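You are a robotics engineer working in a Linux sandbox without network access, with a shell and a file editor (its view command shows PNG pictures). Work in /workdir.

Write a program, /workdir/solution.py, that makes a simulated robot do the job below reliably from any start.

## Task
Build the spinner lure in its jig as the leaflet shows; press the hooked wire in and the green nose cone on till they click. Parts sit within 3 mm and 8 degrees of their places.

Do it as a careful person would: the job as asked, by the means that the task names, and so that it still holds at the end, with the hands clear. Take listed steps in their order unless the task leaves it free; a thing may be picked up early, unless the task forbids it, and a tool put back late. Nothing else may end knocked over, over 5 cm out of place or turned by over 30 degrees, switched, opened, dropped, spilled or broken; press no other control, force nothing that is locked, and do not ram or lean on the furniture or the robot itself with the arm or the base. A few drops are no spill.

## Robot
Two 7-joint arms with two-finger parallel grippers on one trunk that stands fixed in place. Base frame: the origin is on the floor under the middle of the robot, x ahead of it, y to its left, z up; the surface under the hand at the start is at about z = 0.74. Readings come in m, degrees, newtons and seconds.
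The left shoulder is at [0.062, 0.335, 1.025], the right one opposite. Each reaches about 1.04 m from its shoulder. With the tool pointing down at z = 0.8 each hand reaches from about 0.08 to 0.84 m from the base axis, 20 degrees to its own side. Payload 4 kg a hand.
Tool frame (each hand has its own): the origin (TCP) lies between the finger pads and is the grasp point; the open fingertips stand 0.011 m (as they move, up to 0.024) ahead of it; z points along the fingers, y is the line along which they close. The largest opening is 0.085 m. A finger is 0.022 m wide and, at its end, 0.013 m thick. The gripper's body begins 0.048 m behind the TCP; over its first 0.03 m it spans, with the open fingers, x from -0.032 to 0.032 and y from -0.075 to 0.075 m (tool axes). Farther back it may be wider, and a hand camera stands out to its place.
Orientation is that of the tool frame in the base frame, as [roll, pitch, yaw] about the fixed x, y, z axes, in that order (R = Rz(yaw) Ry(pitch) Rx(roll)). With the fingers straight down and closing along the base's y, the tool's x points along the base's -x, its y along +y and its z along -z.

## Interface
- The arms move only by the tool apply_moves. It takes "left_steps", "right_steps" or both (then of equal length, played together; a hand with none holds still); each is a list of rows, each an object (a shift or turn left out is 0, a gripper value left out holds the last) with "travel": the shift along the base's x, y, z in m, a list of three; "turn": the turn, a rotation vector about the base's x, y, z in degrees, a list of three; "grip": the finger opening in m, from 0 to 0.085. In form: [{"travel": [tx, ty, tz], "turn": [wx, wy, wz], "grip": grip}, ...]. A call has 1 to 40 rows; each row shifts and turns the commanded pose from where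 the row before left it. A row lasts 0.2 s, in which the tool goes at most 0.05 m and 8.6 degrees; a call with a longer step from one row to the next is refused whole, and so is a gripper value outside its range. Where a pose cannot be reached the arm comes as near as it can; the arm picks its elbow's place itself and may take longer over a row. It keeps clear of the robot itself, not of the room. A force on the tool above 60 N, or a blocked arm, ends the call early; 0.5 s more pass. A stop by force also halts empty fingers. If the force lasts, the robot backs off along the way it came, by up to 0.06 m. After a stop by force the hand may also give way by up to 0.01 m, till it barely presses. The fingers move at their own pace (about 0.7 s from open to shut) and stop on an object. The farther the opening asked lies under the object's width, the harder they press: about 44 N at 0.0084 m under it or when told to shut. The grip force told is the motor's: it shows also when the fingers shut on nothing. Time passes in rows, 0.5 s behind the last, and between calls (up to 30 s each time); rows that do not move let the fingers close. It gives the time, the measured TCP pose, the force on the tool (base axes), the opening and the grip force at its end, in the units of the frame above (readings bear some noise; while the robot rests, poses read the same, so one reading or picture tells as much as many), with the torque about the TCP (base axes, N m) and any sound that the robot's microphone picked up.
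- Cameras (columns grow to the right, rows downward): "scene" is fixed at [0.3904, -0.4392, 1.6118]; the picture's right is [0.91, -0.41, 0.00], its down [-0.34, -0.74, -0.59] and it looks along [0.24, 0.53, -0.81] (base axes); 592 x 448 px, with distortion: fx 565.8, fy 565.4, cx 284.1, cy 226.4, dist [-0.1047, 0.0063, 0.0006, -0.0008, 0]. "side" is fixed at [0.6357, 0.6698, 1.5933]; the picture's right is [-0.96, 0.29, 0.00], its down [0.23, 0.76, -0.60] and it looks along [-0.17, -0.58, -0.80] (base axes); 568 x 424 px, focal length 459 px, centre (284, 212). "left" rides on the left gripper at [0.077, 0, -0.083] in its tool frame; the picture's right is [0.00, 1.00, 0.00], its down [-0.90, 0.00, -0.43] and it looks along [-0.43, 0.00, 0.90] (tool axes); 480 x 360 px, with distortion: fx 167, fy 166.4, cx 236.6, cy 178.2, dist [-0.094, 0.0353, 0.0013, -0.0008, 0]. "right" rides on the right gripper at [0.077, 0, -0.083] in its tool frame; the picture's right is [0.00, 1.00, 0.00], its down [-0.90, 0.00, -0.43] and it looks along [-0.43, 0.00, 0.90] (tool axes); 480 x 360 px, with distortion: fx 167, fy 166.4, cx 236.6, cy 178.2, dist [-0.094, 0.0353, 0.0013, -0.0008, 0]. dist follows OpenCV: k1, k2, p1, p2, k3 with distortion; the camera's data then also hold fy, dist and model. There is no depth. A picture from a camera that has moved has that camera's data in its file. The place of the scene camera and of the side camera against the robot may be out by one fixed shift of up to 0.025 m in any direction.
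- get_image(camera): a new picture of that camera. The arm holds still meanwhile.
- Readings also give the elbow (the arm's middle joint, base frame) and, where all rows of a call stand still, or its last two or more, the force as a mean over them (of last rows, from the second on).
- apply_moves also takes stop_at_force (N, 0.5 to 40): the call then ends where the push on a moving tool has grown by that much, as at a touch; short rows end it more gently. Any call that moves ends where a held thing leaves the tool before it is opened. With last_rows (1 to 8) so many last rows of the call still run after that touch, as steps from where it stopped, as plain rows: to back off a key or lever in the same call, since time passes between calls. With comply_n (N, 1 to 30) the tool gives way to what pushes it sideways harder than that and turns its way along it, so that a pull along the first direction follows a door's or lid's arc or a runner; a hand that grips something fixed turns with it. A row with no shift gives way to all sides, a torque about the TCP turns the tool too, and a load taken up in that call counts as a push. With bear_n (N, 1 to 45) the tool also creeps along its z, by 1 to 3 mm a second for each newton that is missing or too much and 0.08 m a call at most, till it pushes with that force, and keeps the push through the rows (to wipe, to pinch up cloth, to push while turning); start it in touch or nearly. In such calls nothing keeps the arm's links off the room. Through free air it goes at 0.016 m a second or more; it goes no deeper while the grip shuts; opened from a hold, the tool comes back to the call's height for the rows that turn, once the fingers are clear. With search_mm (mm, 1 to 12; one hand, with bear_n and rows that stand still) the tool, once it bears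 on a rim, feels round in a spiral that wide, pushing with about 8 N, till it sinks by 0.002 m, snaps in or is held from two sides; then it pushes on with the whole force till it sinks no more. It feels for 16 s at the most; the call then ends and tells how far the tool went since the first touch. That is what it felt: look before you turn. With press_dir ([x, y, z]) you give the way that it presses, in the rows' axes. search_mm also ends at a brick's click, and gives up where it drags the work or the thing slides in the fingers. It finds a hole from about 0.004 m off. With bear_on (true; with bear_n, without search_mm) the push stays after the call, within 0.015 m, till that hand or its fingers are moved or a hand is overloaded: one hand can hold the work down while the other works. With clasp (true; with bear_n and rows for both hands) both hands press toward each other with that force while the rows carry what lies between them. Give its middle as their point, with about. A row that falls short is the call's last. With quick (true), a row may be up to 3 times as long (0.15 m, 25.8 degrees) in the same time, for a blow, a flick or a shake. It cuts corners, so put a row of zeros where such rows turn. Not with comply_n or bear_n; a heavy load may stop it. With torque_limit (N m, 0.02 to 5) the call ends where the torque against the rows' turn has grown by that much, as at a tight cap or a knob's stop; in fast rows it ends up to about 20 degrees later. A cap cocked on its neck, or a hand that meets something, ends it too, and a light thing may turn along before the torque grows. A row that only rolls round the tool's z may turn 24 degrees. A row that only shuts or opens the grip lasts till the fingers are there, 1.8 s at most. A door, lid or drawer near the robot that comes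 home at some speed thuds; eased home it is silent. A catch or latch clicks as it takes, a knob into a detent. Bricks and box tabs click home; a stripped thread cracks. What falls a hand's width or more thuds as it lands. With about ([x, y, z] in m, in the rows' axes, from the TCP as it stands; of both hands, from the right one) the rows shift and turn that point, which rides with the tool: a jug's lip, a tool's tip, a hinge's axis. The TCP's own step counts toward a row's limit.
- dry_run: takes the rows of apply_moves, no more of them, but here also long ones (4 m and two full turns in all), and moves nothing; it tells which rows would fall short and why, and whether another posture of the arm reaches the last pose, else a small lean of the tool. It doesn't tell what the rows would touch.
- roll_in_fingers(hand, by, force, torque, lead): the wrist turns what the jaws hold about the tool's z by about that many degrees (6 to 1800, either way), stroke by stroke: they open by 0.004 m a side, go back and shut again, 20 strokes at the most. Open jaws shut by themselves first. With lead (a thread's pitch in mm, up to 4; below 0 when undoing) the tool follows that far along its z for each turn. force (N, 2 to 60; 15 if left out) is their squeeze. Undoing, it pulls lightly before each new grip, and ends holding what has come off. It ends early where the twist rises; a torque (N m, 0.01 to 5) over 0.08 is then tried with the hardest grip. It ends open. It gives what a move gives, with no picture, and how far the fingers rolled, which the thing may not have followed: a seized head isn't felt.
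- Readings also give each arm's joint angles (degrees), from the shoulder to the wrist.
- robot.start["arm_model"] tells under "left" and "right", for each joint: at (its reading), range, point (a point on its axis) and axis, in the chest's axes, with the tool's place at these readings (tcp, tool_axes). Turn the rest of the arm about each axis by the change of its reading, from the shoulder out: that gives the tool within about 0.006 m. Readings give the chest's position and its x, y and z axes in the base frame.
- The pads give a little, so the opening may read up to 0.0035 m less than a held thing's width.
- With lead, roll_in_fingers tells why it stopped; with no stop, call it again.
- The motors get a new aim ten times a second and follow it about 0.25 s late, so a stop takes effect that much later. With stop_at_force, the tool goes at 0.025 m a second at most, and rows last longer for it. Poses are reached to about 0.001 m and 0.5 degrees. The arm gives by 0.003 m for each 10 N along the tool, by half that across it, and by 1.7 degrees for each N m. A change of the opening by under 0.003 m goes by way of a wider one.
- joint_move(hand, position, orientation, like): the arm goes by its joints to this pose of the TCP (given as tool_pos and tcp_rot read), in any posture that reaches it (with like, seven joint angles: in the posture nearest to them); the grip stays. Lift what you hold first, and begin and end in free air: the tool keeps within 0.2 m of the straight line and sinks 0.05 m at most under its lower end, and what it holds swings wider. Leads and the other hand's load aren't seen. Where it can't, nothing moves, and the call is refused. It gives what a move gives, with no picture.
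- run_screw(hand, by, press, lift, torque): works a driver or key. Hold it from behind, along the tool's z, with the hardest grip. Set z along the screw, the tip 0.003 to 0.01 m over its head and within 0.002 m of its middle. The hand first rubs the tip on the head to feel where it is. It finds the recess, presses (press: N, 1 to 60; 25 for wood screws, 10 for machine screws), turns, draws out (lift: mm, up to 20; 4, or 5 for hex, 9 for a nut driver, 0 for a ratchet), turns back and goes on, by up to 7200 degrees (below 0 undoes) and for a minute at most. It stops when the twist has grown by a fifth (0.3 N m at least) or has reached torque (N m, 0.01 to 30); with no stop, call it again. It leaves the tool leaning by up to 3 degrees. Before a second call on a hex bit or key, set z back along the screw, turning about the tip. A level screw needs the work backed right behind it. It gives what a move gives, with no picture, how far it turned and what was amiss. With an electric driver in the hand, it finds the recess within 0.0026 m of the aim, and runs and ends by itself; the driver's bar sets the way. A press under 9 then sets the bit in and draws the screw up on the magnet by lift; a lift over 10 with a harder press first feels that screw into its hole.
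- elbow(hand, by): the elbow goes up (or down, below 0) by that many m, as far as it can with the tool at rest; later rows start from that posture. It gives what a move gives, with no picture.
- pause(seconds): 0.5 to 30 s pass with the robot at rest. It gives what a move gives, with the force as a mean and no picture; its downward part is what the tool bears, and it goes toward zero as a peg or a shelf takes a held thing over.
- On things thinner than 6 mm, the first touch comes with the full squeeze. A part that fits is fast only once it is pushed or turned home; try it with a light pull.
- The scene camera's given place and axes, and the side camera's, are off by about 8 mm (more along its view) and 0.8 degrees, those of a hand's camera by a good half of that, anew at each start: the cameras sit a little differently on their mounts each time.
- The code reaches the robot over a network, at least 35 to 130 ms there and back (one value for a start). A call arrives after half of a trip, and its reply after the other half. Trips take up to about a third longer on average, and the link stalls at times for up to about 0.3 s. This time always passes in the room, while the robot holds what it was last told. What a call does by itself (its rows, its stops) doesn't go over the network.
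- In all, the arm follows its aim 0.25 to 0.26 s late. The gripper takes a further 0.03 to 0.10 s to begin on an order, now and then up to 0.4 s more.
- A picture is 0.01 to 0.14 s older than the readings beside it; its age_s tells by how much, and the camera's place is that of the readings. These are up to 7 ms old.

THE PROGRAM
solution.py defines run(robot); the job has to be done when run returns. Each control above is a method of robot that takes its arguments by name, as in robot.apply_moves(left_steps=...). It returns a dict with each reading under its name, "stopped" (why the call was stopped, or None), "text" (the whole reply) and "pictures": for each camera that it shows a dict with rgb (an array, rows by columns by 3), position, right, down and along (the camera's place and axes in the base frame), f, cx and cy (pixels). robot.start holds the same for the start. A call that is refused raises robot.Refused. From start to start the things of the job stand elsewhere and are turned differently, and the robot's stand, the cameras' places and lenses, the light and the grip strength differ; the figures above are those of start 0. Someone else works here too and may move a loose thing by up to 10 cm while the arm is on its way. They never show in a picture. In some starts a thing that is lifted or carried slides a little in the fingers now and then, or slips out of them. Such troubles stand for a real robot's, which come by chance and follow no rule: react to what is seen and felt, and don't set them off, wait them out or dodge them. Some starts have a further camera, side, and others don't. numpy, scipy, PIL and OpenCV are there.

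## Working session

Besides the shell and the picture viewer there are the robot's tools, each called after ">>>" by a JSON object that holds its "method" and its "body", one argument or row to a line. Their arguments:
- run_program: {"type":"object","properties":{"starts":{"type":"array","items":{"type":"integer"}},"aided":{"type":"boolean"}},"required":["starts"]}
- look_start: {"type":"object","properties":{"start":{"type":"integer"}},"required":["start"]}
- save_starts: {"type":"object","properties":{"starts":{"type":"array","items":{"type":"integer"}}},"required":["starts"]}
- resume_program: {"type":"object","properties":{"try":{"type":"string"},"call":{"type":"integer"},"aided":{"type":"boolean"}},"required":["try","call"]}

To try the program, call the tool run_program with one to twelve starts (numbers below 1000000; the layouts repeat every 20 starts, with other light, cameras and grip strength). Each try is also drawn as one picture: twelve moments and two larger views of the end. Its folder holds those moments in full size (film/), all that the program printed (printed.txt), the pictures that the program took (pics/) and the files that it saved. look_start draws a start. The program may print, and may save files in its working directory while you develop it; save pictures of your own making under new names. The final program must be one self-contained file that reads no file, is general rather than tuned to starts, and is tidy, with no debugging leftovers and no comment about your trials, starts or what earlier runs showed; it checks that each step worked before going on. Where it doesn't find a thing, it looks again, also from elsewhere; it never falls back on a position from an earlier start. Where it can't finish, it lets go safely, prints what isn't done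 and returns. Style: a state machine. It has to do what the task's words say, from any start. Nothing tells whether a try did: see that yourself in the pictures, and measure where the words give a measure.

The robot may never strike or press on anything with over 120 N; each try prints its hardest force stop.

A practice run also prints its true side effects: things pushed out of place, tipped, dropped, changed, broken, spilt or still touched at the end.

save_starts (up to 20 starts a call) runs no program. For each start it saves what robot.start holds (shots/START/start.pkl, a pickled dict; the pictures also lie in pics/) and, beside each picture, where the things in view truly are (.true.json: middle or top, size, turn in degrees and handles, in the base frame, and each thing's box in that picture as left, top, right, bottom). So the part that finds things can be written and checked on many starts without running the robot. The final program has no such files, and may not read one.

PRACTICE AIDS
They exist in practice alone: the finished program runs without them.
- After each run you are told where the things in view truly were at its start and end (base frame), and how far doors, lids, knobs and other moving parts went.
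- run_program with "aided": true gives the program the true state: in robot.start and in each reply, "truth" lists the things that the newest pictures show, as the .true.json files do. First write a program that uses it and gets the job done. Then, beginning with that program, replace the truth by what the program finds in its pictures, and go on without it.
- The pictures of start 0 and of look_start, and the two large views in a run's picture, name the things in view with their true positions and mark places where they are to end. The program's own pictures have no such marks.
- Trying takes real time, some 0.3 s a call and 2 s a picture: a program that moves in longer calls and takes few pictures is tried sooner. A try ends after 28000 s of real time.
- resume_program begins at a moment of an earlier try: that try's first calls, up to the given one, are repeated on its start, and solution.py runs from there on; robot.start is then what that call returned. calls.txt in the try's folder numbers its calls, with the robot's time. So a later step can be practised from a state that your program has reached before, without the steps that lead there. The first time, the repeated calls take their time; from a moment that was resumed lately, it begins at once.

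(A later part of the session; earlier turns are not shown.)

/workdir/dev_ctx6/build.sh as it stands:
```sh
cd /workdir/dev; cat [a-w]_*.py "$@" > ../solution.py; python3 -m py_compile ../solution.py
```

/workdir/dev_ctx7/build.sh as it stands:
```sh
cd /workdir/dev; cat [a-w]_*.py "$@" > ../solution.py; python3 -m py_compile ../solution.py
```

```bash
cd /workdir/dev && cat m_job.py
```

```text
# -------------------------------------------------------------------- the job

TABLE_Z = 0.74
WIRE_IN_JIG = Pose([0, BEND, 0.024], frame(UP, -EY))
HOVER, OPEN_FOR_WIRE = 0.015, 0.04
MOST_SETBACKS = 24


def seat_of(part):
    """A part's place on the finished lure, in the wire's frame."""
    below = PARTS[:PARTS.index(part)]
    return Pose([0, 0, COLLAR_HALF + 0.001 + 2 * sum(other.half for other in below) + part.half])


def about(heading, spread=25):
    return [heading, heading - spread, heading + spread]


class Builder:
    """The job as a state machine: each state is a method that returns the next, or None at the end."""

    def __init__(self, robot):
        self.room = Room(TABLE_Z)
        self.arms = self.left, self.right = Arm(robot, "left", self.room), Arm(robot, "right", self.room)
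        self.left.other, self.right.other = self.right, self.left
        self.todo, self.places = [WIRE, *PARTS], {}
        self.tried, self.laid, self.doubts, self.setbacks = [], [], [], 0
        self.board = self.jig = self.leaflets = self.wire = self.ground = self.blades = None
        self.cone_clicked = False
        self.views = {}

    @property
    def thing(self):
        return self.todo[0]

    def run(self):
        state = self.find_workplace
        while state is not None:
            try:
                state = state()
            except Exception as trouble:
                print(f"Setback: {trouble}.")
                state = None if state in (self.give_up, self.finish) else self.again(self.recover)

    def again(self, state):
        """A state that repeats some work, as long as there have not been too many such."""
        self.setbacks += 1
        return state if self.setbacks <= MOST_SETBACKS else self.give_up

    # -- states that find things

    def find_workplace(self):
        """Look over the table from high up for the leaflets, the jig and the parts board."""
        self.room.put("low things", Pose([0.7, 0, TABLE_Z]), [1.1, 2.4, 0.14])
        self.room.put("tall things", Pose([0.9, 0, TABLE_Z]), [0.6, 2.4, 0.56])
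        self.views = {arm: [arm.look()] for arm in self.arms}
        for x, y, z in ((0.45, 0.3, 1.12), (0.38, 0.2, 1.05), (0.42, 0.45, 1.15)):
            for arm, side in zip(self.arms, (1, -1)):
                arm.go(Pose([x, side * y, z], leaning(-90 * side, 25)))
                self.views[arm].append(arm.look())
            views = self.views[self.left] + self.views[self.right]
            self.note_leaflets(find_leaflets(views, TABLE_Z))
            jig = find_jig(views, TABLE_Z)
            self.board = jig and find_board(views, jig, TABLE_Z)
            if self.board and self.leaflets:
                break
        else:
            raise Trouble("the board, the jig or the leaflet is not to be seen")
        del self.room.boxes["low things"]
        self.room.put("parts", Pose([0.55, 0, TABLE_Z]), [0.8, 2.4, 0.08])
        self.room.put("tall things", Pose([jig.p[0] + 0.52, jig.p[1] - 0.85, TABLE_Z]), [0.6, 1.0, 0.56])
        self.note_jig(jig)
        return self.calibrate_hands

    def calibrate_hands(self):
        """Find from the board's edges how each hand's camera sits."""
        middle = self.board.p
        self.park(self.left)
        for offset, heading, slants in ((-0.13, 135, (0, 12)), (-0.1, 85, (32, 22)), (-0.15, 45, (8, 0))):
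            self.views[self.right] += self.right.look_at(middle + offset * EY, (0.23, 0.27), about(heading, 15), slants, (10,))
        self.park(self.right)
        scan = self.scan()
        self.views[self.left] += scan
        for arm in (self.right, self.left):
            board, misfit = calibrate(arm, self.views[arm], self.board)
            if misfit > 0.6:
                raise Trouble(f"the {arm.side} camera does not show the board's edges plainly")
        views = self.views[self.left] + self.views[self.right]
        self.note_leaflets([fit_leaflet(views, leaflet) for leaflet in self.leaflets])
        self.refit_jig(views)
        self.note_board(board, scan)
        return self.locate

    def locate(self):
        """Look closely at the next thing where it was last seen."""
        if self.thing not in self.places:
            return self.search
        guess, board = self.places[self.thing], self.board
        views = self.thing.inspect(self.left, guess, self.ground)
        if len(views) < 2:
            self.park(self.left)
            views += self.thing.inspect(self.right, guess, self.ground)
            self.park(self.right)
        if not views:
            return self.search
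        if min(board_sides(views, board), default=1) < 0.3:
            self.survey()
            if norm(self.board.p - board.p) > 0.008:
                return self.again(self.locate)
        pose, plain = self.thing.fit(views, guess, self.ground)
        if plain < (0.7 if self.doubts_at(guess) else 1):
            self.doubts.append(guess.p)
            return self.search
        self.places[self.thing] = pose
        if self.near_wire(0.008):
            return self.again(self.check)
        return self.pick if plain >= 1 or self.laid else self.set_aside

    def search(self):
        """Look for the next thing round its last place, then all over the table."""
        thing, last = self.thing, self.places.pop(self.thing, None)
        if last is not None and self.doubts_at(last) < 2:
            self.note_places([view for heading in (-90, -20, 50) for view in self.left.look_at(
                [*last.p[:2], TABLE_Z], (0.24, 0.28, 0.33), about(heading), (15, 5, 25), (15,))], [thing])
        if thing not in self.places:
            views = self.survey()
            if thing not in self.places or self.doubts_at(self.places[thing]) > 1:
                self.note_places(views + self.scan_wider(), [thing])
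        if thing not in self.places:
            self.setbacks += 6
            raise Trouble(f"the {thing.name} is not to be seen")
        return self.again(self.locate)

    # -- states that take things

    def pick(self):
        """Take the next thing with the left hand, in a way that serves for fitting it."""
        thing, pose = self.thing, self.places[self.thing]
        plan = self.handing_plan if thing is WIRE else self.threading_plan
        grasp = reachable(self.left, self.fresh(thing.grasps(self.room, pose, self.neighbours())),
                          5.5 + 1.5 * len(self.tried), lambda grasp: plan(self.held_by(grasp), grasp.q)[0])
        if grasp is None:
            return self.set_aside
        self.take(self.left, grasp)
        return self.hand_over if thing is WIRE else self.thread

    def set_aside(self):
        """Carry a thing that lies awkwardly to a free place on the board, and stand it up there."""
        grasps = self.fresh(self.thing.carrying_grasps(self.room, self.places[self.thing], self.neighbours()))
        for grasp in grasps:
            grasp.cost += layings(self.thing, self.held_by(grasp), grasp.narrowest)[0][0]
        for limit, arm in itertools.product((14, 40), self.arms):
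            self.park(arm.other)
            grasp = reachable(arm, grasps, limit)
            if grasp is not None:
                self.take(arm, grasp)
                self.lay_down(arm)
                self.park(self.right)
                return self.again(self.locate)
        self.setbacks += 6
        raise Trouble(f"the fingers have no way to the {self.thing.name}")

    def hand_over(self):
        """The right hand takes the wire by its tip, along its shaft."""
        left, right = self.arms
        _, offer, left_q, hold, right_q = self.handing_plan(left.held, left.q)
        if offer is None:
            raise Trouble("the hands cannot meet")
        left.go(left.tool_for(offer), left_q)
        right.grip(OPEN_FOR_WIRE)
        right.go((offer @ hold).moved(0.05 * offer.z), right_q)
        views = [left.look(), right.look()]
        right.shift(0.03 * frame(offer.z, UP)[:, 0])
        wire = self.refit_load(left, views + [right.look()])
        goal = wire @ hold
        right.settle(goal.moved(0.04 * wire.z))
        try:
            if not right.creep(right.aim.moved(-0.04 * wire.z), 0.004):
                raise Trouble("the right hand met something on its way to the wire")
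            right.settle(goal)
            right.take(WIRE, wire, 2 * WIRE_RADIUS, 2 * WIRE_RADIUS)
        except Trouble:
            right.release(OPEN_FOR_WIRE)
            right.shift(0.05 * wire.z)
            raise
        left.release(left.gap + 0.024)
        left.shift(-0.06 * left.pose.z)
        self.park(left, 0.0)
        return self.insert

    # -- states that build

    def insert(self):
        """Stand the wire in the jig's slot and press it in till it clicks."""
        left, right = self.arms
        depth = -WIRE_FOOT - WIRE_IN_JIG.p[2]
        for attempt in range(4):
            hover = (self.jig @ WIRE_IN_JIG).moved((depth + HOVER) * UP)
            if attempt == 0:
                right.go(right.tool_for(hover.moved(0.012 * UP)))
            right.settle(right.tool_for(hover))
            points = np.vstack([hover.out([[BEND, 0, -0.05], [0, 0, 0.04]]), self.jig.p])
            views = [view for side in (1, -1) for view in left.look_at(
                points, (0.16, 0.19), heading_of(hover.x) + side * np.array([40, 52, 28, 64]), (55, 45, 35))]
            self.refit_load(right, [right.look(), *views])
            if not self.refit_jig(views):
                continue
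            seated = self.jig @ WIRE_IN_JIG
            right.settle(right.tool_for(seated.moved((depth + 0.003) * UP)))
            right.sounds.clear()
            if not right.shift(-0.012 * UP, 0.001, stop_at_force=4):
                right.shift((seated.p[2] + 0.004 - right.load.p[2]) * UP, 0.002, stop_at_force=7)
            right.check_hold()
            if right.load.p[2] < seated.p[2] + 0.008 and self.press(right, 16):
                right.release(0.02)
                right.shift(0.06 * UP)
                self.note_wire(seated)
                return self.next_thing
            right.shift((hover.p[2] - right.load.p[2]) * UP, 0.005)
        raise Trouble("the wire does not click into the jig")

    def thread(self):
        """Bring the part over the wire's tip, and feel it onto the wire."""
        part, left = self.thing, self.left
        _, turned, q = self.threading_plan(left.held, left.q)
        if turned is None:
            raise Trouble(f"the {part.name} cannot be brought over the wire")

        def over_tip(height):
            return left.tool_for(self.wire @ Pose((WIRE_TIP + height + part.half) * UP, turned))

        left.carry(over_tip(2 * HOVER), q)
        for _ in range(3):
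            left.settle(over_tip(HOVER))
            left.check_hold()
            views = self.watch(heading_of(left.pose.z) + 180) + [left.look()]
            if not self.refit_wire(views, seat_of(part).p[2] - part.half):
                self.park(self.right)
                return self.again(self.thread)
            if angle(self.refit_load(left, views).z, UP) > 15:
                left.rise()
                return self.again(self.thread)
            left.settle(over_tip(0.0025), 0.3 * MM)
            left.sounds.clear()
            left.feel_down()
            left.check_hold()
            *aside, height = self.wire.into(left.load.p)
            if norm(aside) < 0.0035 and height - part.half < WIRE_TIP - 0.0035:
                return self.press_cone if part is CONE else self.slide_down
            left.shift((over_tip(HOVER).p[2] - left.pose.p[2]) * UP, 0.005)
        raise Trouble(f"the {part.name} does not go onto the wire")

    def slide_down(self):
        """Lower the threaded part along the wire, and let it go."""
        left, seat = self.left, self.wire @ seat_of(self.thing)
        if left.load.p[2] > seat.p[2] + 0.005:
            left.creep(left.aim.moved((seat.p[2] + 0.0015 - left.load.p[2]) * UP), 0.004, (4, 5, 7))
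        self.let_go_at_wire()
        return self.check

    def press_cone(self):
        """Turn the cone's eye into line with the slot, and press the cone onto the wire's tip till it clicks."""
        left = self.left
        cone = fit_eye([left.look()], Pose([*self.wire.p[:2], left.load.p[2]], left.load.R), CONE.half)
        if abs(self.skew(cone)) > 5.5:
            left.line(Pose(cone.p, turn(UP, -self.skew(cone))) @ left.aim.moved(-cone.p))
        self.cone_clicked = self.press(left, 18)
        self.let_go_at_wire()
        return self.check

    def tamp_cone(self):
        """Press on the cone's top with shut fingers."""
        left, top = self.left, self.wire.out(seat_of(self.thing).p + (self.thing.half + 0.006) * UP)
        left.rise()
        left.grip(0)
        left.go(Pose(top + (tip_reach(0) + 0.04) * UP, leaning(heading_of(self.wire.x), 0)))
        left.settle(left.aim.moved(-0.025 * UP))
        left.sounds.clear()
        left.shift(-0.014 * UP, 0.001, stop_at_force=4)
        self.cone_clicked = self.press(left, 25)
        left.shift(0.05 * UP)
        if not self.cone_clicked:
            raise Trouble("the cone does not click")
        return self.check

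    def check(self):
        """See that the part sits in its place on the wire."""
        part = self.thing
        pose = self.seated(part, [self.right.look(), self.left.look()])
        if pose is None:
            self.park(self.left, 0.0)
            views = self.watch(90) + [self.left.look()]
            self.refit_wire(views, seat_of(part).p[2] + part.half)
            pose = self.seated(part, views)
        if pose is None:
            self.park(self.right)
            return self.locate
        self.places[part] = pose
        if part is CONE and not self.cone_clicked:
            return self.tamp_cone
        return self.check_blades if part.keyed else self.next_thing

    def check_blades(self):
        """See from above that the propeller, which spins freely on the wire, lies along the slot."""
        self.note_wire(self.wire)
        self.left.rise()
        views = self.left.look_at((self.wire @ seat_of(PROPELLER)).p, (0.16, 0.19), ALL_ROUND, (14, 24), (22, 10))
        self.blades = self.seated(PROPELLER, views + [self.right.look()])
        if self.blades is None:
            raise Trouble("the propeller is not to be seen on the wire")
        in_line = abs(self.skew(self.blades)) < 4 + min(self.setbacks / 4, 2.5)
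        return self.next_thing if in_line else self.again(self.straighten)

    def straighten(self):
        """Close the fingers loosely round one of the propeller's blades, which turns it toward the slot's line."""
        left, skew = self.left, self.skew(self.blades)
        heading = heading_of(self.blades.x) - np.clip(skew + 1.5 * np.sign(skew), -30, 30)
        grasp = reachable(left, PROPELLER.guiding_grasps(Pose((self.wire @ seat_of(PROPELLER)).p, turn(UP, heading))), 12)
        if grasp is None:
            raise Trouble("the fingers have no way to the propeller's blades")
        self.approach(left, grasp)
        if left.creep(grasp.pose, 0.005):
            left.settle(grasp.pose)
            left.grip(grasp.width)
            left.grip(grasp.opening)
        left.line(grasp.above, 0.015)
        return self.check_blades

    def next_thing(self):
        print(f"The {self.thing.name} is in place.")
        self.places.pop(self.todo.pop(0), None)
        self.tried, self.laid, self.setbacks = [], [], 0
        self.doubts.clear()
        self.left.rise()
        self.park(self.right)
        return self.locate if self.todo else self.finish

    # -- states that recover and end

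    def recover(self):
        """Lay down what the hands hold, and take up the job again."""
        self.free_hands()
        if self.ground is None:
            return self.find_workplace
        for arm in self.arms:
            self.park(arm)
        if not self.todo:
            return self.finish
        return self.check if self.near_wire(0.03) else self.locate

    def give_up(self):
        print("Not done: " + ", ".join(f"fitting the {thing.name}" for thing in self.todo) + ".")
        self.free_hands()

    def finish(self):
        print("The lure is built.")
        self.park(self.left)

    # -- what is known of the room

    def note_board(self, board, views):
        self.board, self.ground = board, Ground(board, self.jig, TABLE_Z, self.doubts)
        self.room.put("board", board.moved(-BOARD_SIZE[2] / 2 * UP), BOARD_SIZE + 0.001)
        self.room.put("holder", find_holder(views, board), HOLDER_SIZE + 0.002)
        self.note_places(views, self.todo)

    def note_leaflets(self, leaflets):
        self.leaflets = leaflets
        body = Pose(LEAFLET_LEAN @ (LEAFLET_SIZE * [0.5, 0, 0.5]), LEAFLET_LEAN)
        self.room.put_screens([leaflet @ body for leaflet in leaflets], LEAFLET_SIZE + 0.012)

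    def note_jig(self, jig):
        self.jig = jig
        self.room.put("plate", jig.moved((PLATE_SIZE[2] / 2 - JIG_HEIGHT) * UP), PLATE_SIZE - 0.001)
        self.room.put("block", jig.moved(-JIG_HEIGHT / 2 * UP), [0.03, 0.06, JIG_HEIGHT])

    def note_wire(self, wire):
        self.wire = wire
        self.note_jig(wire @ WIRE_IN_JIG.inv())
        cone = 0.017 * self.cone_clicked
        self.room.put("hook", wire @ Pose([0.008, 0, 0.005]), [0.044, 0.028, 0.06])
        self.room.put("shaft", wire.moved((0.075 + cone / 2) * UP), [0.02, 0.02, 0.08 + cone])
        if PROPELLER not in self.todo[1:]:
            self.room.put("blades", wire @ seat_of(PROPELLER), [0.06, 0.028, 0.022])

    def note_places(self, views, things):
        for thing in things:
            pose = thing.find(views, self.ground) if views else None
            if pose is not None:
                self.places[thing] = pose

    def neighbours(self):
        """Balls that cover the other loose things."""
        return np.vstack([np.zeros((0, 4))] + [balls_at(pose, thing.balls) for thing, pose in self.places.items()
                                               if thing is not self.thing])

    def seen_jig(self, views):
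        """The jig's pose in new pictures, or None."""
        if not views:
            return None
        jig, seen = fit_jig(views, self.jig, 0.005)
        return jig if seen > 0.8 else find_jig(views, TABLE_Z)

    def refit_jig(self, views):
        """Measure the jig's place anew. Tells whether it was about where it had been."""
        before, jig = self.jig, self.seen_jig(views)
        if jig is None:
            raise Trouble("the jig is not to be seen")
        self.note_jig(jig)
        return norm(jig.p - before.p) < 0.012

    def refit_wire(self, views, bare):
        """Measure the place of the standing wire, which is bare above a height. Tells whether it has about stayed."""
        before, jig = self.wire, self.seen_jig(views)
        wire, seen = fit_shaft(views, jig @ WIRE_IN_JIG if jig else before, bare + 0.002)
        if jig is None and seen < 0.5:
            raise Trouble("the wire in the jig is not to be seen")
        self.note_wire(wire)
        return norm(wire.p - before.p) < 0.012

    def refit_load(self, arm, views):
        """Measure anew how a hand holds its thing, where the pictures show it, and give the thing's pose."""
        arm.check_hold()
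        arm.hold(arm.thing.fit_held(views, arm.load, arm.pose) or arm.load)
        return arm.load

    def seated(self, part, views):
        """The part's pose if the pictures show it in its place on the wire, else None."""
        seat = self.wire @ seat_of(part)
        pose = part.fit_seated(views, seat)
        return pose if pose and norm((pose.p - seat.p) * [1, 1, 0.5]) < 0.004 else None

    def near_wire(self, within):
        """Whether the next part was last seen on the standing wire, or near it."""
        pose = self.places.get(self.thing)
        return bool(self.wire and pose and pose.p[2] > self.wire.p[2] and norm((pose.p - self.wire.p)[:2]) < within)

    def doubts_at(self, pose):
        """How often a close look has failed to show the next thing at a place."""
        return sum(norm((pose.p - doubt)[:2]) < 0.008 for doubt in self.doubts)

    def skew(self, pose):
        """By how many degrees a part on the wire is turned out of line with the slot."""
        return (heading_of(pose.x) - heading_of(self.wire.x) + 90) % 180 - 90

    # -- looking

    def scan(self):
        """Pictures of the board and of the table round it."""
        stops = ((0.13, -90, 17), (0, -90, 17), (-0.15, -90, 17), (-0.08, -25, 25), (0.08, 10, 0))
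        return [view for offset, heading, slant in stops for view in self.left.look_at(
            self.board.p + offset * EY, (0.26, 0.3), about(heading, 12), (slant, slant / 2), (15,))] or [self.left.look()]

    def survey(self):
        """Find the board and the loose things anew, and give the pictures."""
        views = self.scan()
        self.note_board(fit_board(views, find_board(views, self.jig, TABLE_Z) or self.board), views)
        return views

    def scan_wider(self):
        """Pictures of the table round the jig and far from the board, by both hands."""
        views = []
        for arm, middle, shifts in ((self.left, self.board.p, itertools.product((-0.17, 0.2), (-0.12, 0.15))),
                                    (self.left, self.jig.p, ((0.12, 0.05), (-0.12, 0.05))),
                                    (self.right, self.jig.p, ((0.13, -0.03), (0, -0.15), (-0.13, -0.06)))):
            self.park(arm.other)
            for shift in shifts:
                views += arm.look_at([*(middle[:2] + shift), TABLE_Z], (0.26, 0.3), ALL_ROUND, (10, 25), (15,))
        self.park(self.right)
        return views

    def watch(self, heading):
        """Up to two pictures of the wire's tip by the right hand, from either side of a heading."""
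        points = self.wire.out([[0, 0, WIRE_TIP], [0, 0, WIRE_TIP + 0.045], [0, 0, -0.04]])
        views = []
        for turns in ([38, 26, 50, 14, 0, -20, -40, -60, 70], [-76, -64, -52, -40, 64, 52, 40]):
            views += self.right.look_at(points, (0.17, 0.2), heading + np.array(turns), (60, 50, 40), (12, 22))
            heading = heading_of(views[0].camera.z) if views else heading + 38
        return views

    # -- plans

    def fresh(self, grasps):
        """The grasps, with a higher cost for those like one that was tried."""
        for grasp, tried in itertools.product(grasps, self.tried):
            grasp.cost += 2 * (norm(grasp.pose.p - tried.p) < 0.012 and norm(turn_between(grasp.pose.R, tried.R)) < 25)
        return grasps

    def held_by(self, grasp):
        """How the hand would hold the next thing."""
        return self.thing.gripped(grasp.pose.inv() @ self.places[self.thing], grasp.narrowest)

    def handing_plan(self, held, near):
        """How to hand over a wire that is held like this: cost, wire pose, left posture, right hold and posture."""
        best = (np.inf, None, None, None, None)
        for heading, slant in itertools.product(about(-90), (45, 35, 55)):
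            offer = Pose(self.jig.p + [0, 0.09, 0.085], frame(bearing(heading, slant), UP) @ frame(UP, -held.R[2]).T)
            left, right = self.left.imagined(self.left.q, 0.012), self.right.imagined(self.right.q, OPEN_FOR_WIRE)
            left.q, cost = left.posture(offer @ held.inv(), near=near)
            if left.q is None or cost > best[0]:
                continue
            right.other = left
            for way in (1, -1):
                hold = Pose([0, 0, WIRE_TIP - 0.008], frame(-UP, way * EX))
                q, more = right.posture((offer @ hold).moved(0.05 * offer.z), 0.005)
                near = None if q is None else right.kin.refined(q, offer @ hold)
                if near is not None and right.clearance(near, reaching=True) > -0.008 and cost + more < best[0]:
                    best = (cost + more, offer, left.q, hold, q)
        return best

    def threading_plan(self, held, near):
        """How to thread a part that is held like this: cost, the part's axes on the wire, and the posture."""
        part, best = self.thing, (np.inf, None, None)
        lean = heading_of(self.wire.x) + heading_of(held.R[2])
        for yaw in (0, 180) if part.keyed else [heading - lean for heading in about(-90)]:
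            turned = turn(UP, yaw)
            tool = self.wire @ Pose([0, 0, WIRE_TIP + 2 * HOVER + part.half], turned) @ held.inv()
            q, cost = self.left.posture(tool, 0.004, near, part.width)
            cost += (angle(level(lean + yaw), -EY) / 40) ** 2
            if cost < best[0]:
                best = (cost, turned, q)
        return best

    # -- moves

    def park(self, arm, beyond=0.25):
        """Take a hand out of the other's way, to its own side of the workplace."""
        side, y = (1, self.board.p[1]) if arm is self.left else (-1, self.jig.p[1])
        for x, z in ((0.38, 1.0), (0.33, 1.08), (0.45, 1.12)):
            pose = Pose([x, y + side * beyond, z], leaning(-70 * side, 20))
            if norm(arm.pose.p - pose.p) < 0.01:
                return
            q, _ = arm.posture(pose, 0.02, arm.q)
            if q is not None:
                return arm.go(pose, q)

    def approach(self, arm, grasp):
        """Bring the opened hand over a grasp."""
        self.tried.append(grasp.pose)
        arm.grip(grasp.opening)
        arm.go(grasp.above, grasp.q)

    def take(self, arm, grasp):
        """Come down on the next thing, shut the fingers on it and lift it."""
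        thing, pose = self.thing, self.places[self.thing]
        self.approach(arm, grasp)
        seen = thing.fit_held([arm.look()], pose)
        if (seen is None or norm((seen.p - pose.p) * [1, 1, 0.4]) > 0.005) and not self.doubts_at(pose):
            self.doubts.append(pose.p)
            raise Trouble(f"the {thing.name} no longer lies where it was seen")
        if arm.creep(grasp.pose.moved(0.008 * UP), 0.005):
            arm.settle(grasp.pose.moved(0.008 * UP))
            if not arm.creep(arm.aim.moved(-0.008 * UP), 0.002) or arm.force[2] > 1.8:
                arm.shift(0.0007 * UP)
        if norm(arm.pose.p - grasp.pose.p) > 0.003:
            raise Trouble(f"the fingers met something over the {thing.name}")
        arm.take(thing, pose, grasp.narrowest, grasp.width)
        arm.shift(0.06 * UP)
        arm.check_hold()

    def press(self, arm, most):
        """Press down in small steps till there is a click, and take the push off again. Tells whether there was."""
        for _ in range(24):
            if "snap" in arm.sounds or arm.force[2] > most:
                break
            arm.shift(-0.001 * UP)
        arm.shift((arm.pose.p[2] - arm.aim.p[2]) * UP)
        return "snap" in arm.sounds

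    def let_go_at_wire(self):
        """Open the left hand and draw it back from the wire."""
        arm = self.left
        back = -level(heading_of(arm.pose.z))
        self.places[arm.thing] = arm.load
        arm.release(arm.gap + 0.016)
        arm.shift(0.03 * back + 0.012 * UP, 0.01)
        arm.shift(0.035 * back + 0.03 * UP)

    def free_hands(self):
        for arm in self.arms:
            if arm.thing is not None:
                self.places[arm.thing] = arm.load
            if arm.thing is not None and not arm.has_hold():
                arm.release(arm.width + 0.012)
            arm.rise()
        for arm in self.arms:
            if arm.thing is not None:
                self.lay_down(arm)

    def free_spots(self, others):
        """Spots on the board and on the table beside the jig, each with a cost. What has not served costs more."""
        obstacles = np.vstack([others[:, :3], self.room.boxes["holder"][0].p])
        on_board = self.board.out(level_grid((-0.06, -0.11), (0.061, 0.071), 0, 0.03).reshape(-1, 3))
        on_table = level_grid(self.jig.p[:2] - [0, 0.15], self.jig.p[:2] + 0.16, TABLE_Z, 0.03).reshape(-1, 3)
        on_table = on_table[np.min(self.room.distances(on_table, ["parts"])[1:], 0) > 0.05]
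        found = []
        for spots, cost in ((on_board, 0), (on_table, 10 * norm(on_table - self.board.p) + 1.5)):
            costs = cost + 100 * np.maximum(0.07 - norm(spots[:, None] - obstacles).min(1), 0)
            for laid in self.laid:
                costs += 3 * (norm(spots - laid) < 0.035) + 3 * (np.abs(spots[:, 2] - laid[2]) < MM)
            found += [(costs[i], spots[i]) for i in np.argsort(costs, kind="stable")[:18:3]]
        return found

    def lay_down(self, arm):
        """Put the held thing on a free spot, as near as may be to how it should lie."""
        thing, others, lift = arm.thing, self.neighbours(), 0.045 * UP
        self.park(arm.other)

        def gets_down(q, pose):
            q = arm.kin.refined(q, pose.moved(-lift))
            return q is not None and arm.imagined(q, arm.gap).clearance(q, reaching=True) > 0.002

        for _ in range(3):
            options, spots = [], {}
            for (cost, tool), (more, spot), heading in itertools.product(layings(thing, arm.held, arm.gap)[:3],
                                                                         self.free_spots(others), ALL_ROUND):
                low = Pose(spot, turn(UP, heading)) @ tool
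                if hand_room(low, [arm.gap + LET_GO], others) > 0.003:
                    options.append((3 * cost + more, low.moved(lift)))
                    spots[options[-1][1]] = spot
            above = arm.go_cheapest(options, 0.002, gets_down)
            if above is None:
                raise Trouble(f"there is no way to lay the {thing.name} down")
            self.laid.append(spots[above])
            if arm.creep(above.moved(0.008 * UP - lift), 0.005):
                arm.shift(-0.0085 * UP, 0.001, stop_at_force=2.5)
                break
            arm.rise()
        self.places[thing] = arm.load
        arm.release(arm.gap + LET_GO)
        arm.shift(-0.015 * arm.pose.z, 0.005)
        arm.rise()


def run(robot):
    Builder(robot).run()
```

```bash
cd /workdir/dev && mkdir -p ../dev_ctx8 && cp * ../dev_ctx8/ && tail -n +81 xjob.py && sh build.sh xdev.py xjob.py && wc -l ../solution.py
```

```text
    wrap(Builder,'press',lambda b,r,arm,most:log('  pressed',r,np.round(arm.load.p*1000,1),arm.reply[arm.side+'_grasp_force']))
    wrap(Builder,'seated',lambda b,r,part,views:log('  seated',terr(spy,part,r),r and part.keyed and 'skew %.1f true %s'%(b.skew(r),T.get(TRUTHNAME[part],{}).get('yaw')),r and np.round((b.wire@seat_of(part)).into(r.p)*1000,1)))
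    wrap(Builder,'skew',lambda b,r,P:spy.tag.startswith('press_cone') and log('  skew %.1f true'%r,T.get('nose cone',{}).get('yaw'),T.get('lure jig',{}).get('yaw')))
    def nt(b):
        n=TRUTHNAME[b.thing]
        if n in T: log('  TRUE',T[n]['centre'],T[n]['yaw'],T[n]['tilt'],'jig',T['lure jig']['centre'][:2],T['lure jig']['yaw'])
    wrap(Builder,'next_thing',None,nt)
RESUME=None
def run(robot):
    import traceback
    if RESUME:
        d='/workdir/runs/%s/'%RESUME[0]; S=pickle.load(open(d+'s%04d.pkl'%RESUME[1],'rb')); s=pickle.load(open(d+'start.pkl','rb'))
        r=robot.pause(seconds=.5); st=dict(s); st.update(r); st['truth']=list(S['truth'].values()); robot.start=st
    pickle.dump({k:v for k,v in robot.start.items() if k!='truth'},open('start.pkl','wb'))
    spy=Spy(robot); instrument(spy); b=Builder(spy)
    if RESUME:
        spy.calls=RESUME[1]+1; b.__dict__.update(unpk(S['b'])); b.room.boxes,b.room.screens=unpk(S['room'])
        for a,A in zip(b.arms,S['arms']):
            a.__dict__.update(unpk(A)); g=a.gap; a.gap=WIDEST; a.open_view=View(s['pictures'][a.side],a); a.gap=g
        if b.ground: b.ground.jig,b.ground.doubts=b.jig,b.doubts
        b.find_workplace=getattr(b,RESUME[2] if len(RESUME)>2 else S['state'])
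    try: b.run()
    except Exception: log(traceback.format_exc()); raise
    log('END t%.0f calls %d pics %d'%(spy.last['time'],spy.calls,spy.n),{k:(v[0],round(v[1])) for k,v in spy.wall.items()})
2708 ../solution.py
```

>>> {"method": "run_program", "body": {
  "starts": [92,96,97,100,101,102,103,104,105,106],
  "aided": true
}}

```text
start 92: the program ran to its end; ended at 698 s after 421 calls; force stops 0; side effects: none; picture: runs/029_start92/film.png
truly, at the start (base frame, m): lure skirt middle [0.392, 0.151, 0.762], turned 139.0 degrees; brass lure body middle [0.502, -0.063, 0.754], turned -162.0 degrees; red bead middle [0.424, -0.057, 0.756], turned 144.0 degrees; lure propeller middle [0.435, 0.273, 0.747], turned 164.0 degrees; yellow bead middle [0.506, 0.236, 0.746], turned 113.0 degrees; hooked wire middle [0.277, 0.207, 0.75], turned -100.0 degrees; nose cone middle [0.5, 0.028, 0.754], turned -94.0 degrees; lure parts board middle [0.356, 0.07, 0.761], turned -92.0 degrees; lure jig middle [0.36, -0.265, 0.766], turned -90.0 degrees; lure leaflet middle [0.705, -0.032, 0.873], turned -76.0 degrees
truly, at the end (base frame, m): lure skirt middle [0.361, -0.251, 0.837], turned 165.0 degrees; brass lure body middle [0.361, -0.251, 0.864], turned -145.0 degrees; red bead middle [0.36, -0.252, 0.885], turned 177.0 degrees; lure propeller middle [0.36, -0.252, 0.9], turned -87.0 degrees; yellow bead middle [0.361, -0.252, 0.913], turned 113.0 degrees; hooked wire middle [0.36, -0.263, 0.843], turned -91.0 degrees; nose cone middle [0.361, -0.252, 0.935], turned -89.0 degrees; blue beaded hook middle [0.363, -0.576, 0.756], turned -96.0 degrees; red beaded hook middle [0.459, -0.562, 0.756], turned -76.0 degrees; yellow beaded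 hook middle [0.277, -0.558, 0.756], turned -82.0 degrees; blue rig braid middle [0.371, -0.678, 0.75]; rig parts board middle [0.37, -0.675, 0.747], turned -90.0 degrees; red rig braid middle [0.458, -0.669, 0.75]; yellow rig braid middle [0.291, -0.663, 0.75]; yellow lead weight middle [0.296, -0.747, 0.757], turned -104.0 degrees; lure jig middle [0.36, -0.265, 0.766], turned -90.0 degrees
The hooked wire is in place.
The orange skirt is in place.
The brass body is in place.
The red bead is in place.
The propeller is in place.
The yellow bead is in place.
The nose cone is in place.
The lure is built.

start 96: the program ran to its end; ended at 817 s after 448 calls; force stops 0; side effects: none; picture: runs/029_start96/film.png
truly, at the start (base frame, m): lure skirt middle [0.226, 0.252, 0.753], turned -114.0 degrees; brass lure body middle [0.51, 0.001, 0.754], turned 39.0 degrees; red bead middle [0.274, 0.326, 0.747], turned 94.0 degrees; lure propeller middle [0.52, 0.059, 0.747], turned 76.0 degrees; yellow bead middle [0.349, 0.033, 0.755], turned -65.0 degrees; hooked wire middle [0.252, 0.052, 0.75], turned 105.0 degrees; nose cone middle [0.383, 0.008, 0.763], turned -135.0 degrees; lure jig middle [0.36, -0.215, 0.766], turned -90.0 degrees; red beaded hook middle [0.459, -0.512, 0.756], turned -76.0 degrees; blue beaded hook middle [0.362, -0.526, 0.756], turned -96.0 degrees; lure parts board middle [0.37, 0.145, 0.761], turned -90.0 degrees; lure leaflet middle [0.698, 0.081, 0.873], turned -75.0 degrees; red rig braid middle [0.458, -0.619, 0.75]; yellow beaded hook middle [0.277, -0.508, 0.756], turned -82.0 degrees; blue rig braid middle [0.37, -0.628, 0.75]; rig parts board middle [0.37, -0.625, 0.747], turned -90.0 degrees
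truly, at the end (base frame, m): lure skirt middle [0.36, -0.201, 0.837], turned 24.0 degrees; brass lure body middle [0.36, -0.202, 0.864], turned 73.0 degrees; red bead middle [0.36, -0.202, 0.885], turned -132.0 degrees; lure propeller middle [0.36, -0.201, 0.9], turned 94.0 degrees; yellow bead middle [0.36, -0.202, 0.913], turned -19.0 degrees; hooked wire middle [0.36, -0.213, 0.843], turned -90.0 degrees; nose cone middle [0.36, -0.201, 0.935], turned -89.0 degrees; blue beaded hook middle [0.362, -0.526, 0.756], turned -96.0 degrees; red beaded hook middle [0.459, -0.512, 0.756], turned -76.0 degrees; yellow beaded hook middle [0.277, -0.508, 0.756], turned -82.0 degrees; blue rig braid middle [0.37, -0.628, 0.75]; rig parts board middle [0.37, -0.625, 0.747], turned -90.0 degrees; red rig braid middle [0.458, -0.619, 0.75]; yellow rig braid middle [0.29, -0.613, 0.75]; yellow lead weight middle [0.296, -0.697, 0.757], turned -104.0 degrees; lure jig middle [0.36, -0.215, 0.766], turned -89.0 degrees
The hooked wire is in place.
Setback: the left arm was stopped: stopped (left hand): the held thing left the tool; the commanded pose is now the measured one.
The orange skirt is in place.
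The brass body is in place.
The red bead is in place.
The propeller is in place.
The yellow bead is in place.
The nose cone is in place.
The lure is built.

start 97: the program ran to its end; ended at 698 s after 420 calls; force stops 0; side effects: none; picture: runs/029_start97/film.png
truly, at the start (base frame, m): lure skirt middle [0.661, 0.038, 0.762], turned -82.0 degrees; brass lure body middle [0.409, -0.104, 0.754], turned 129.0 degrees; red bead middle [0.481, -0.026, 0.756], turned -138.0 degrees; lure propeller middle [0.362, 0.057, 0.747], turned 163.0 degrees; yellow bead middle [0.595, 0.251, 0.746], turned -179.0 degrees; hooked wire middle [0.464, 0.042, 0.75], turned -59.0 degrees; nose cone middle [0.652, 0.092, 0.763], turned -112.0 degrees; lure jig middle [0.51, -0.315, 0.766], turned -90.0 degrees; lure parts board middle [0.552, 0.057, 0.761], turned -84.0 degrees
truly, at the end (base frame, m): lure skirt middle [0.512, -0.299, 0.837], turned -79.0 degrees; brass lure body middle [0.512, -0.299, 0.864], turned 170.0 degrees; red bead middle [0.512, -0.299, 0.885], turned -106.0 degrees; lure propeller middle [0.512, -0.299, 0.9], turned -85.0 degrees; yellow bead middle [0.512, -0.299, 0.913], turned -131.0 degrees; hooked wire middle [0.512, -0.31, 0.843], turned -87.0 degrees; nose cone middle [0.512, -0.299, 0.935], turned -105.0 degrees; yellow beaded hook middle [0.427, -0.608, 0.756], turned -82.0 degrees; blue beaded hook middle [0.513, -0.625, 0.756], turned -96.0 degrees; yellow rig braid middle [0.441, -0.713, 0.75]; blue rig braid middle [0.521, -0.728, 0.75]; rig parts board middle [0.52, -0.725, 0.747], turned -90.0 degrees; red beaded hook middle [0.609, -0.612, 0.756], turned -76.0 degrees; yellow lead weight middle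 [0.446, -0.797, 0.757], turned -104.0 degrees; red rig braid middle [0.608, -0.719, 0.75]; lure jig middle [0.513, -0.312, 0.766], turned -88.0 degrees
The hooked wire is in place.
The orange skirt is in place.
The brass body is in place.
The red bead is in place.
The propeller is in place.
The yellow bead is in place.
The nose cone is in place.
The lure is built.

start 100: the program ran to its end; ended at 545 s after 234 calls; force stops 0; side effects: lure jig was pushed out of place; picture: runs/029_start100/film.png
truly, at the start (base frame, m): lure skirt middle [0.514, 0.304, 0.762], turned -109.0 degrees; brass lure body middle [0.547, 0.376, 0.763], turned 143.0 degrees; red bead middle [0.463, 0.43, 0.747], turned 51.0 degrees; lure propeller middle [0.577, 0.426, 0.747], turned -157.0 degrees; yellow bead middle [0.542, 0.058, 0.746], turned -83.0 degrees; hooked wire middle [0.404, 0.323, 0.75], turned 66.0 degrees; nose cone middle [0.669, 0.253, 0.754], turned -156.0 degrees; lure jig middle [0.51, -0.115, 0.766], turned -90.0 degrees; lure parts board middle [0.52, 0.245, 0.761], turned -90.0 degrees
truly, at the end (base frame, m): lure skirt middle [0.514, 0.304, 0.762], turned -109.0 degrees; brass lure body middle [0.547, 0.376, 0.763], turned 143.0 degrees; red bead middle [0.463, 0.43, 0.747], turned 51.0 degrees; lure propeller middle [0.577, 0.426, 0.747], turned -157.0 degrees; yellow bead middle [0.542, 0.058, 0.746], turned -83.0 degrees; hooked wire middle [0.431, -0.135, 0.843], turned -85.0 degrees; nose cone middle [0.669, 0.253, 0.754], turned -156.0 degrees; yellow beaded hook middle [0.427, -0.408, 0.756], turned -82.0 degrees; blue beaded hook middle [0.512, -0.426, 0.756], turned -96.0 degrees; yellow rig braid middle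 [0.44, -0.513, 0.75]; blue rig braid middle [0.52, -0.528, 0.75]; rig parts board middle [0.52, -0.525, 0.747], turned -90.0 degrees; red beaded hook middle [0.609, -0.412, 0.756], turned -76.0 degrees; lure jig middle [0.432, -0.137, 0.766], turned -85.0 degrees; yellow lead weight middle [0.446, -0.597, 0.757], turned -104.0 degrees; red rig braid middle [0.608, -0.519, 0.75]
Setback: the hooked wire has left the right hand.
Setback: the hooked wire is not to be seen.
Setback: the hooked wire is not to be seen.
Setback: the hooked wire is not to be seen.
Setback: the hooked wire is not to be seen.
Not done: fitting the hooked wire, fitting the orange skirt, fitting the brass body, fitting the red bead, fitting the propeller, fitting the yellow bead, fitting the nose cone.

start 101: the program ran to its end; ended at 711 s after 405 calls; force stops 0; side effects: none; picture: runs/029_start101/film.png
truly, at the start (base frame, m): lure skirt middle [0.314, 0.326, 0.762], turned -31.0 degrees; brass lure body middle [0.373, 0.26, 0.763], turned 177.0 degrees; red bead middle [0.5, 0.006, 0.747], turned 163.0 degrees; lure propeller middle [0.362, 0.011, 0.747], turned -167.0 degrees; yellow bead middle [0.49, 0.275, 0.746], turned 77.0 degrees; hooked wire middle [0.592, 0.219, 0.743], turned -100.0 degrees; nose cone middle [0.3, 0.251, 0.763], turned 173.0 degrees; lure jig middle [0.36, -0.165, 0.766], turned -90.0 degrees; lure parts board middle [0.332, 0.212, 0.761], turned -83.0 degrees; lure leaflet middle [0.709, -0.085, 0.873], turned -93.0 degrees
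truly, at the end (base frame, m): lure skirt middle [0.361, -0.15, 0.837], turned 38.0 degrees; brass lure body middle [0.362, -0.15, 0.864], turned -164.0 degrees; red bead middle [0.362, -0.15, 0.885], turned 179.0 degrees; lure propeller middle [0.361, -0.15, 0.9], turned -86.0 degrees; yellow bead middle [0.362, -0.15, 0.913], turned 91.0 degrees; hooked wire middle [0.362, -0.161, 0.843], turned -89.0 degrees; nose cone middle [0.361, -0.15, 0.935], turned -88.0 degrees; blue beaded hook middle [0.362, -0.476, 0.756], turned -96.0 degrees; red beaded hook middle [0.459, -0.462, 0.756], turned -76.0 degrees; yellow beaded hook middle [0.277, -0.458, 0.756], turned -82.0 degrees; blue rig braid middle [0.371, -0.578, 0.75]; rig parts board middle [0.37, -0.575, 0.747], turned -90.0 degrees; yellow rig braid middle [0.291, -0.563, 0.75]; yellow lead weight middle [0.296, -0.647, 0.757], turned -104.0 degrees; lure jig middle [0.362, -0.163, 0.766], turned -88.0 degrees; red lead weight middle [0.46, -0.657, 0.757], turned -95.0 degrees
The hooked wire is in place.
The orange skirt is in place.
The brass body is in place.
The red bead is in place.
The propeller is in place.
The yellow bead is in place.
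The nose cone is in place.
The lure is built.

start 102: the program ran to its end; ended at 766 s after 415 calls; force stops 0; side effects: none; picture: runs/029_start102/film.png
truly, at the start (base frame, m): lure skirt middle [0.405, 0.281, 0.753], turned -21.0 degrees; brass lure body middle [0.463, 0.193, 0.763], turned 112.0 degrees; red bead middle [0.523, 0.246, 0.747], turned -123.0 degrees; lure propeller middle [0.482, 0.122, 0.756], turned 89.0 degrees; yellow bead middle [0.586, -0.055, 0.746], turned 74.0 degrees; hooked wire middle [0.385, 0.015, 0.752], turned -145.0 degrees; nose cone middle [0.271, 0.119, 0.763], turned -86.0 degrees; lure jig middle [0.41, -0.265, 0.766], turned -90.0 degrees; lure parts board middle [0.374, 0.059, 0.761], turned -90.0 degrees; lure leaflet middle [0.715, -0.009, 0.873], turned -88.0 degrees
truly, at the end (base frame, m): lure skirt middle [0.41, -0.252, 0.837], turned 11.0 degrees; brass lure body middle [0.41, -0.252, 0.864], turned 167.0 degrees; red bead middle [0.411, -0.251, 0.885], turned -139.0 degrees; lure propeller middle [0.41, -0.252, 0.9], turned 91.0 degrees; yellow bead middle [0.411, -0.251, 0.913], turned -16.0 degrees; hooked wire middle [0.41, -0.263, 0.843], turned -89.0 degrees; nose cone middle [0.41, -0.252, 0.935], turned 91.0 degrees; blue beaded hook middle [0.413, -0.576, 0.756], turned -96.0 degrees; yellow beaded hook middle [0.327, -0.558, 0.756], turned -82.0 degrees; red beaded hook middle [0.509, -0.562, 0.756], turned -76.0 degrees; yellow rig braid middle [0.341, -0.663, 0.75]; blue rig braid middle [0.421, -0.678, 0.75]; rig parts board middle [0.42, -0.675, 0.747], turned -90.0 degrees; yellow lead weight middle [0.346, -0.747, 0.757], turned -104.0 degrees; lure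 jig middle [0.41, -0.265, 0.766], turned -90.0 degrees; lure parts board middle [0.38, 0.057, 0.761], turned -91.0 degrees
The hooked wire is in place.
The orange skirt is in place.
The brass body is in place.
The red bead is in place.
The propeller is in place.
The yellow bead is in place.
The nose cone is in place.
The lure is built.

start 103: the program ran to its end; ended at 619 s after 382 calls; force stops 0; side effects: none; picture: runs/029_start103/film.png
truly, at the start (base frame, m): lure skirt middle [0.538, -0.02, 0.762], turned 43.0 degrees; brass lure body middle [0.378, 0.131, 0.754], turned -48.0 degrees; red bead middle [0.72, 0.135, 0.747], turned 40.0 degrees; lure propeller middle [0.432, 0.183, 0.756], turned -138.0 degrees; yellow bead middle [0.366, 0.083, 0.746], turned -94.0 degrees; hooked wire middle [0.601, -0.049, 0.749], turned 178.0 degrees; nose cone middle [0.36, 0.047, 0.754], turned -117.0 degrees; lure jig middle [0.51, -0.265, 0.766], turned -90.0 degrees; lure parts board middle [0.529, 0.093, 0.761], turned -88.0 degrees; lure leaflet middle [0.825, -0.134, 0.873], turned -89.0 degrees
truly, at the end (base frame, m): lure skirt middle [0.511, -0.252, 0.837], turned 58.0 degrees; brass lure body middle [0.51, -0.252, 0.864], turned -3.0 degrees; red bead middle [0.51, -0.252, 0.885], turned 29.0 degrees; lure propeller middle [0.51, -0.252, 0.9], turned -89.0 degrees; yellow bead middle [0.51, -0.252, 0.913], turned -46.0 degrees; hooked wire middle [0.51, -0.263, 0.843], turned -91.0 degrees; nose cone middle [0.51, -0.252, 0.935], turned -89.0 degrees; yellow beaded hook middle [0.427, -0.558, 0.756], turned -82.0 degrees; blue beaded hook middle [0.512, -0.576, 0.756], turned -96.0 degrees; yellow rig braid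 middle [0.44, -0.663, 0.75]; rig parts board middle [0.52, -0.675, 0.747], turned -90.0 degrees; red beaded hook middle [0.609, -0.562, 0.756], turned -76.0 degrees; yellow lead weight middle [0.446, -0.747, 0.757], turned -104.0 degrees; red rig braid middle [0.608, -0.669, 0.75]; lure jig middle [0.51, -0.265, 0.766], turned -90.0 degrees; lure parts board middle [0.529, 0.093, 0.761], turned -88.0 degrees
The hooked wire is in place.
The orange skirt is in place.
The brass body is in place.
The red bead is in place.
The propeller is in place.
The yellow bead is in place.
The nose cone is in place.
The lure is built.

start 104: the program ran to its end; ended at 904 s after 514 calls; force stops 0; side effects: none; picture: runs/029_start104/film.png
truly, at the start (base frame, m): lure skirt middle [0.568, 0.236, 0.753], turned -2.0 degrees; brass lure body middle [0.364, 0.116, 0.763], turned -128.0 degrees; red bead middle [0.426, 0.162, 0.756], turned 111.0 degrees; lure propeller middle [0.27, 0.312, 0.747], turned 83.0 degrees; yellow bead middle [0.492, 0.082, 0.755], turned -22.0 degrees; hooked wire middle [0.52, 0.322, 0.751], turned -116.0 degrees; nose cone middle [0.62, 0.093, 0.754], turned 43.0 degrees; lure jig middle [0.41, -0.165, 0.766], turned -90.0 degrees; lure parts board middle [0.42, 0.195, 0.761], turned -90.0 degrees; lure leaflet middle [0.798, 0.029, 0.873], turned -87.0 degrees
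truly, at the end (base frame, m): lure skirt middle [0.41, -0.152, 0.837], turned -6.0 degrees; brass lure body middle [0.41, -0.152, 0.864], turned -81.0 degrees; red bead middle [0.41, -0.152, 0.885], turned 129.0 degrees; lure propeller middle [0.411, -0.152, 0.9], turned 91.0 degrees; yellow bead middle [0.41, -0.152, 0.913], turned -17.0 degrees; hooked wire middle [0.41, -0.163, 0.843], turned -89.0 degrees; nose cone middle [0.41, -0.152, 0.935], turned 89.0 degrees; blue beaded hook middle [0.412, -0.476, 0.756], turned -96.0 degrees; yellow beaded hook middle [0.327, -0.458, 0.756], turned -82.0 degrees; red beaded hook middle [0.509, -0.462, 0.756], turned -76.0 degrees; yellow rig braid middle [0.34, -0.563, 0.75]; blue rig braid middle [0.42, -0.578, 0.75]; rig parts board middle [0.42, -0.575, 0.747], turned -90.0 degrees; yellow lead weight middle [0.346, -0.647, 0.757], turned -104.0 degrees; lure jig middle [0.41, -0.165, 0.766], turned -90.0 degrees; blue lead weight middle [0.42, -0.672, 0.757], turned -80.0 degrees
The hooked wire is in place.
The orange skirt is in place.
The brass body is in place.
The red bead is in place.
The propeller is in place.
The yellow bead is in place.
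The nose cone is in place.
The lure is built.

start 105: the program ran to its end; ended at 1191 s after 614 calls; force stops 0; side effects: none; picture: runs/029_start105/film.png
truly, at the start (base frame, m): lure skirt middle [0.312, 0.182, 0.762], turned -126.0 degrees; brass lure body middle [0.536, -0.003, 0.754], turned 161.0 degrees; red bead middle [0.562, 0.155, 0.747], turned -139.0 degrees; lure propeller middle [0.453, 0.021, 0.747], turned 157.0 degrees; yellow bead middle [0.338, 0.395, 0.746], turned -105.0 degrees; hooked wire middle [0.515, 0.375, 0.743], turned 85.0 degrees; nose cone middle [0.378, 0.081, 0.763], turned -142.0 degrees; lure jig middle [0.41, -0.165, 0.766], turned -90.0 degrees; lure parts board middle [0.42, 0.195, 0.761], turned -90.0 degrees; lure leaflet middle [0.738, 0.035, 0.873], turned -78.0 degrees
truly, at the end (base frame, m): lure skirt middle [0.41, -0.152, 0.837], turned -68.0 degrees; brass lure body middle [0.41, -0.151, 0.864], turned -45.0 degrees; red bead middle [0.41, -0.151, 0.885], turned -155.0 degrees; lure propeller middle [0.41, -0.152, 0.9], turned -91.0 degrees; yellow bead middle [0.41, -0.152, 0.913], turned 78.0 degrees; hooked wire middle [0.41, -0.162, 0.843], turned -88.0 degrees; nose cone middle [0.41, -0.151, 0.935], turned -89.0 degrees; blue beaded hook middle [0.412, -0.476, 0.756], turned -96.0 degrees; yellow beaded hook middle [0.327, -0.458, 0.756], turned -82.0 degrees; red beaded hook middle [0.509, -0.462, 0.756], turned -76.0 degrees; yellow rig braid middle [0.341, -0.563, 0.75]; blue rig braid middle [0.421, -0.578, 0.75]; rig parts board middle [0.42, -0.575, 0.747], turned -90.0 degrees; yellow lead weight middle [0.346, -0.647, 0.757], turned -104.0 degrees; lure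 jig middle [0.41, -0.164, 0.766], turned -90.0 degrees; lure parts board middle [0.42, 0.195, 0.761], turned -90.0 degrees
Setback: the left hand has no proper hold of the hooked wire.
The hooked wire is in place.
The orange skirt is in place.
Setback: the left arm was stopped: stopped (left hand): the held thing left the tool; the commanded pose is now the measured one.
Setback: the left arm was stopped: stopped (left hand): the held thing left the tool; the commanded pose is now the measured one.
Setback: the brass body no longer lies where it was seen.
The brass body is in place.
The red bead is in place.
The propeller is in place.
Setback: the left arm was stopped: stopped (left hand): the held thing left the tool; the commanded pose is now the measured one.
The yellow bead is in place.
The nose cone is in place.
The lure is built.

start 106: the program ran to its end; ended at 628 s after 389 calls; force stops 0; side effects: none; picture: runs/029_start106/film.png
truly, at the start (base frame, m): lure skirt middle [0.541, 0.057, 0.762], turned 57.0 degrees; brass lure body middle [0.399, -0.001, 0.754], turned -40.0 degrees; red bead middle [0.661, 0.22, 0.747], turned -72.0 degrees; lure propeller middle [0.569, 0.349, 0.747], turned 0.0 degrees; yellow bead middle [0.378, 0.292, 0.746], turned -53.0 degrees; hooked wire middle [0.396, 0.184, 0.749], turned 92.0 degrees; nose cone middle [0.525, 0.183, 0.763], turned 84.0 degrees; lure jig middle [0.51, -0.215, 0.766], turned -90.0 degrees; lure parts board middle [0.52, 0.145, 0.761], turned -90.0 degrees; lure leaflet middle [0.831, -0.148, 0.873], turned -109.0 degrees
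truly, at the end (base frame, m): lure skirt middle [0.51, -0.202, 0.837], turned 73.0 degrees; brass lure body middle [0.51, -0.202, 0.864], turned 34.0 degrees; red bead middle [0.51, -0.202, 0.885], turned -56.0 degrees; lure propeller middle [0.51, -0.202, 0.9], turned -88.0 degrees; yellow bead middle [0.51, -0.202, 0.913], turned -8.0 degrees; hooked wire middle [0.51, -0.213, 0.843], turned -90.0 degrees; nose cone middle [0.51, -0.202, 0.935], turned 90.0 degrees; yellow beaded hook middle [0.427, -0.508, 0.756], turned -82.0 degrees; blue beaded hook middle [0.512, -0.526, 0.756], turned -96.0 degrees; yellow rig braid middle [0.44, -0.613, 0.75]; rig parts board middle [0.52, -0.625, 0.747], turned -90.0 degrees; red beaded hook middle [0.609, -0.512, 0.756], turned -76.0 degrees; yellow lead weight middle [0.446, -0.697, 0.757], turned -104.0 degrees; red rig braid middle [0.608, -0.619, 0.75]; lure jig middle [0.51, -0.215, 0.766], turned -90.0 degrees; lure parts board middle [0.52, 0.15, 0.761], turned -91.0 degrees
The hooked wire is in place.
The orange skirt is in place.
The brass body is in place.
The red bead is in place.
The propeller is in place.
The yellow bead is in place.
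The nose cone is in place.
The lure is built.
```

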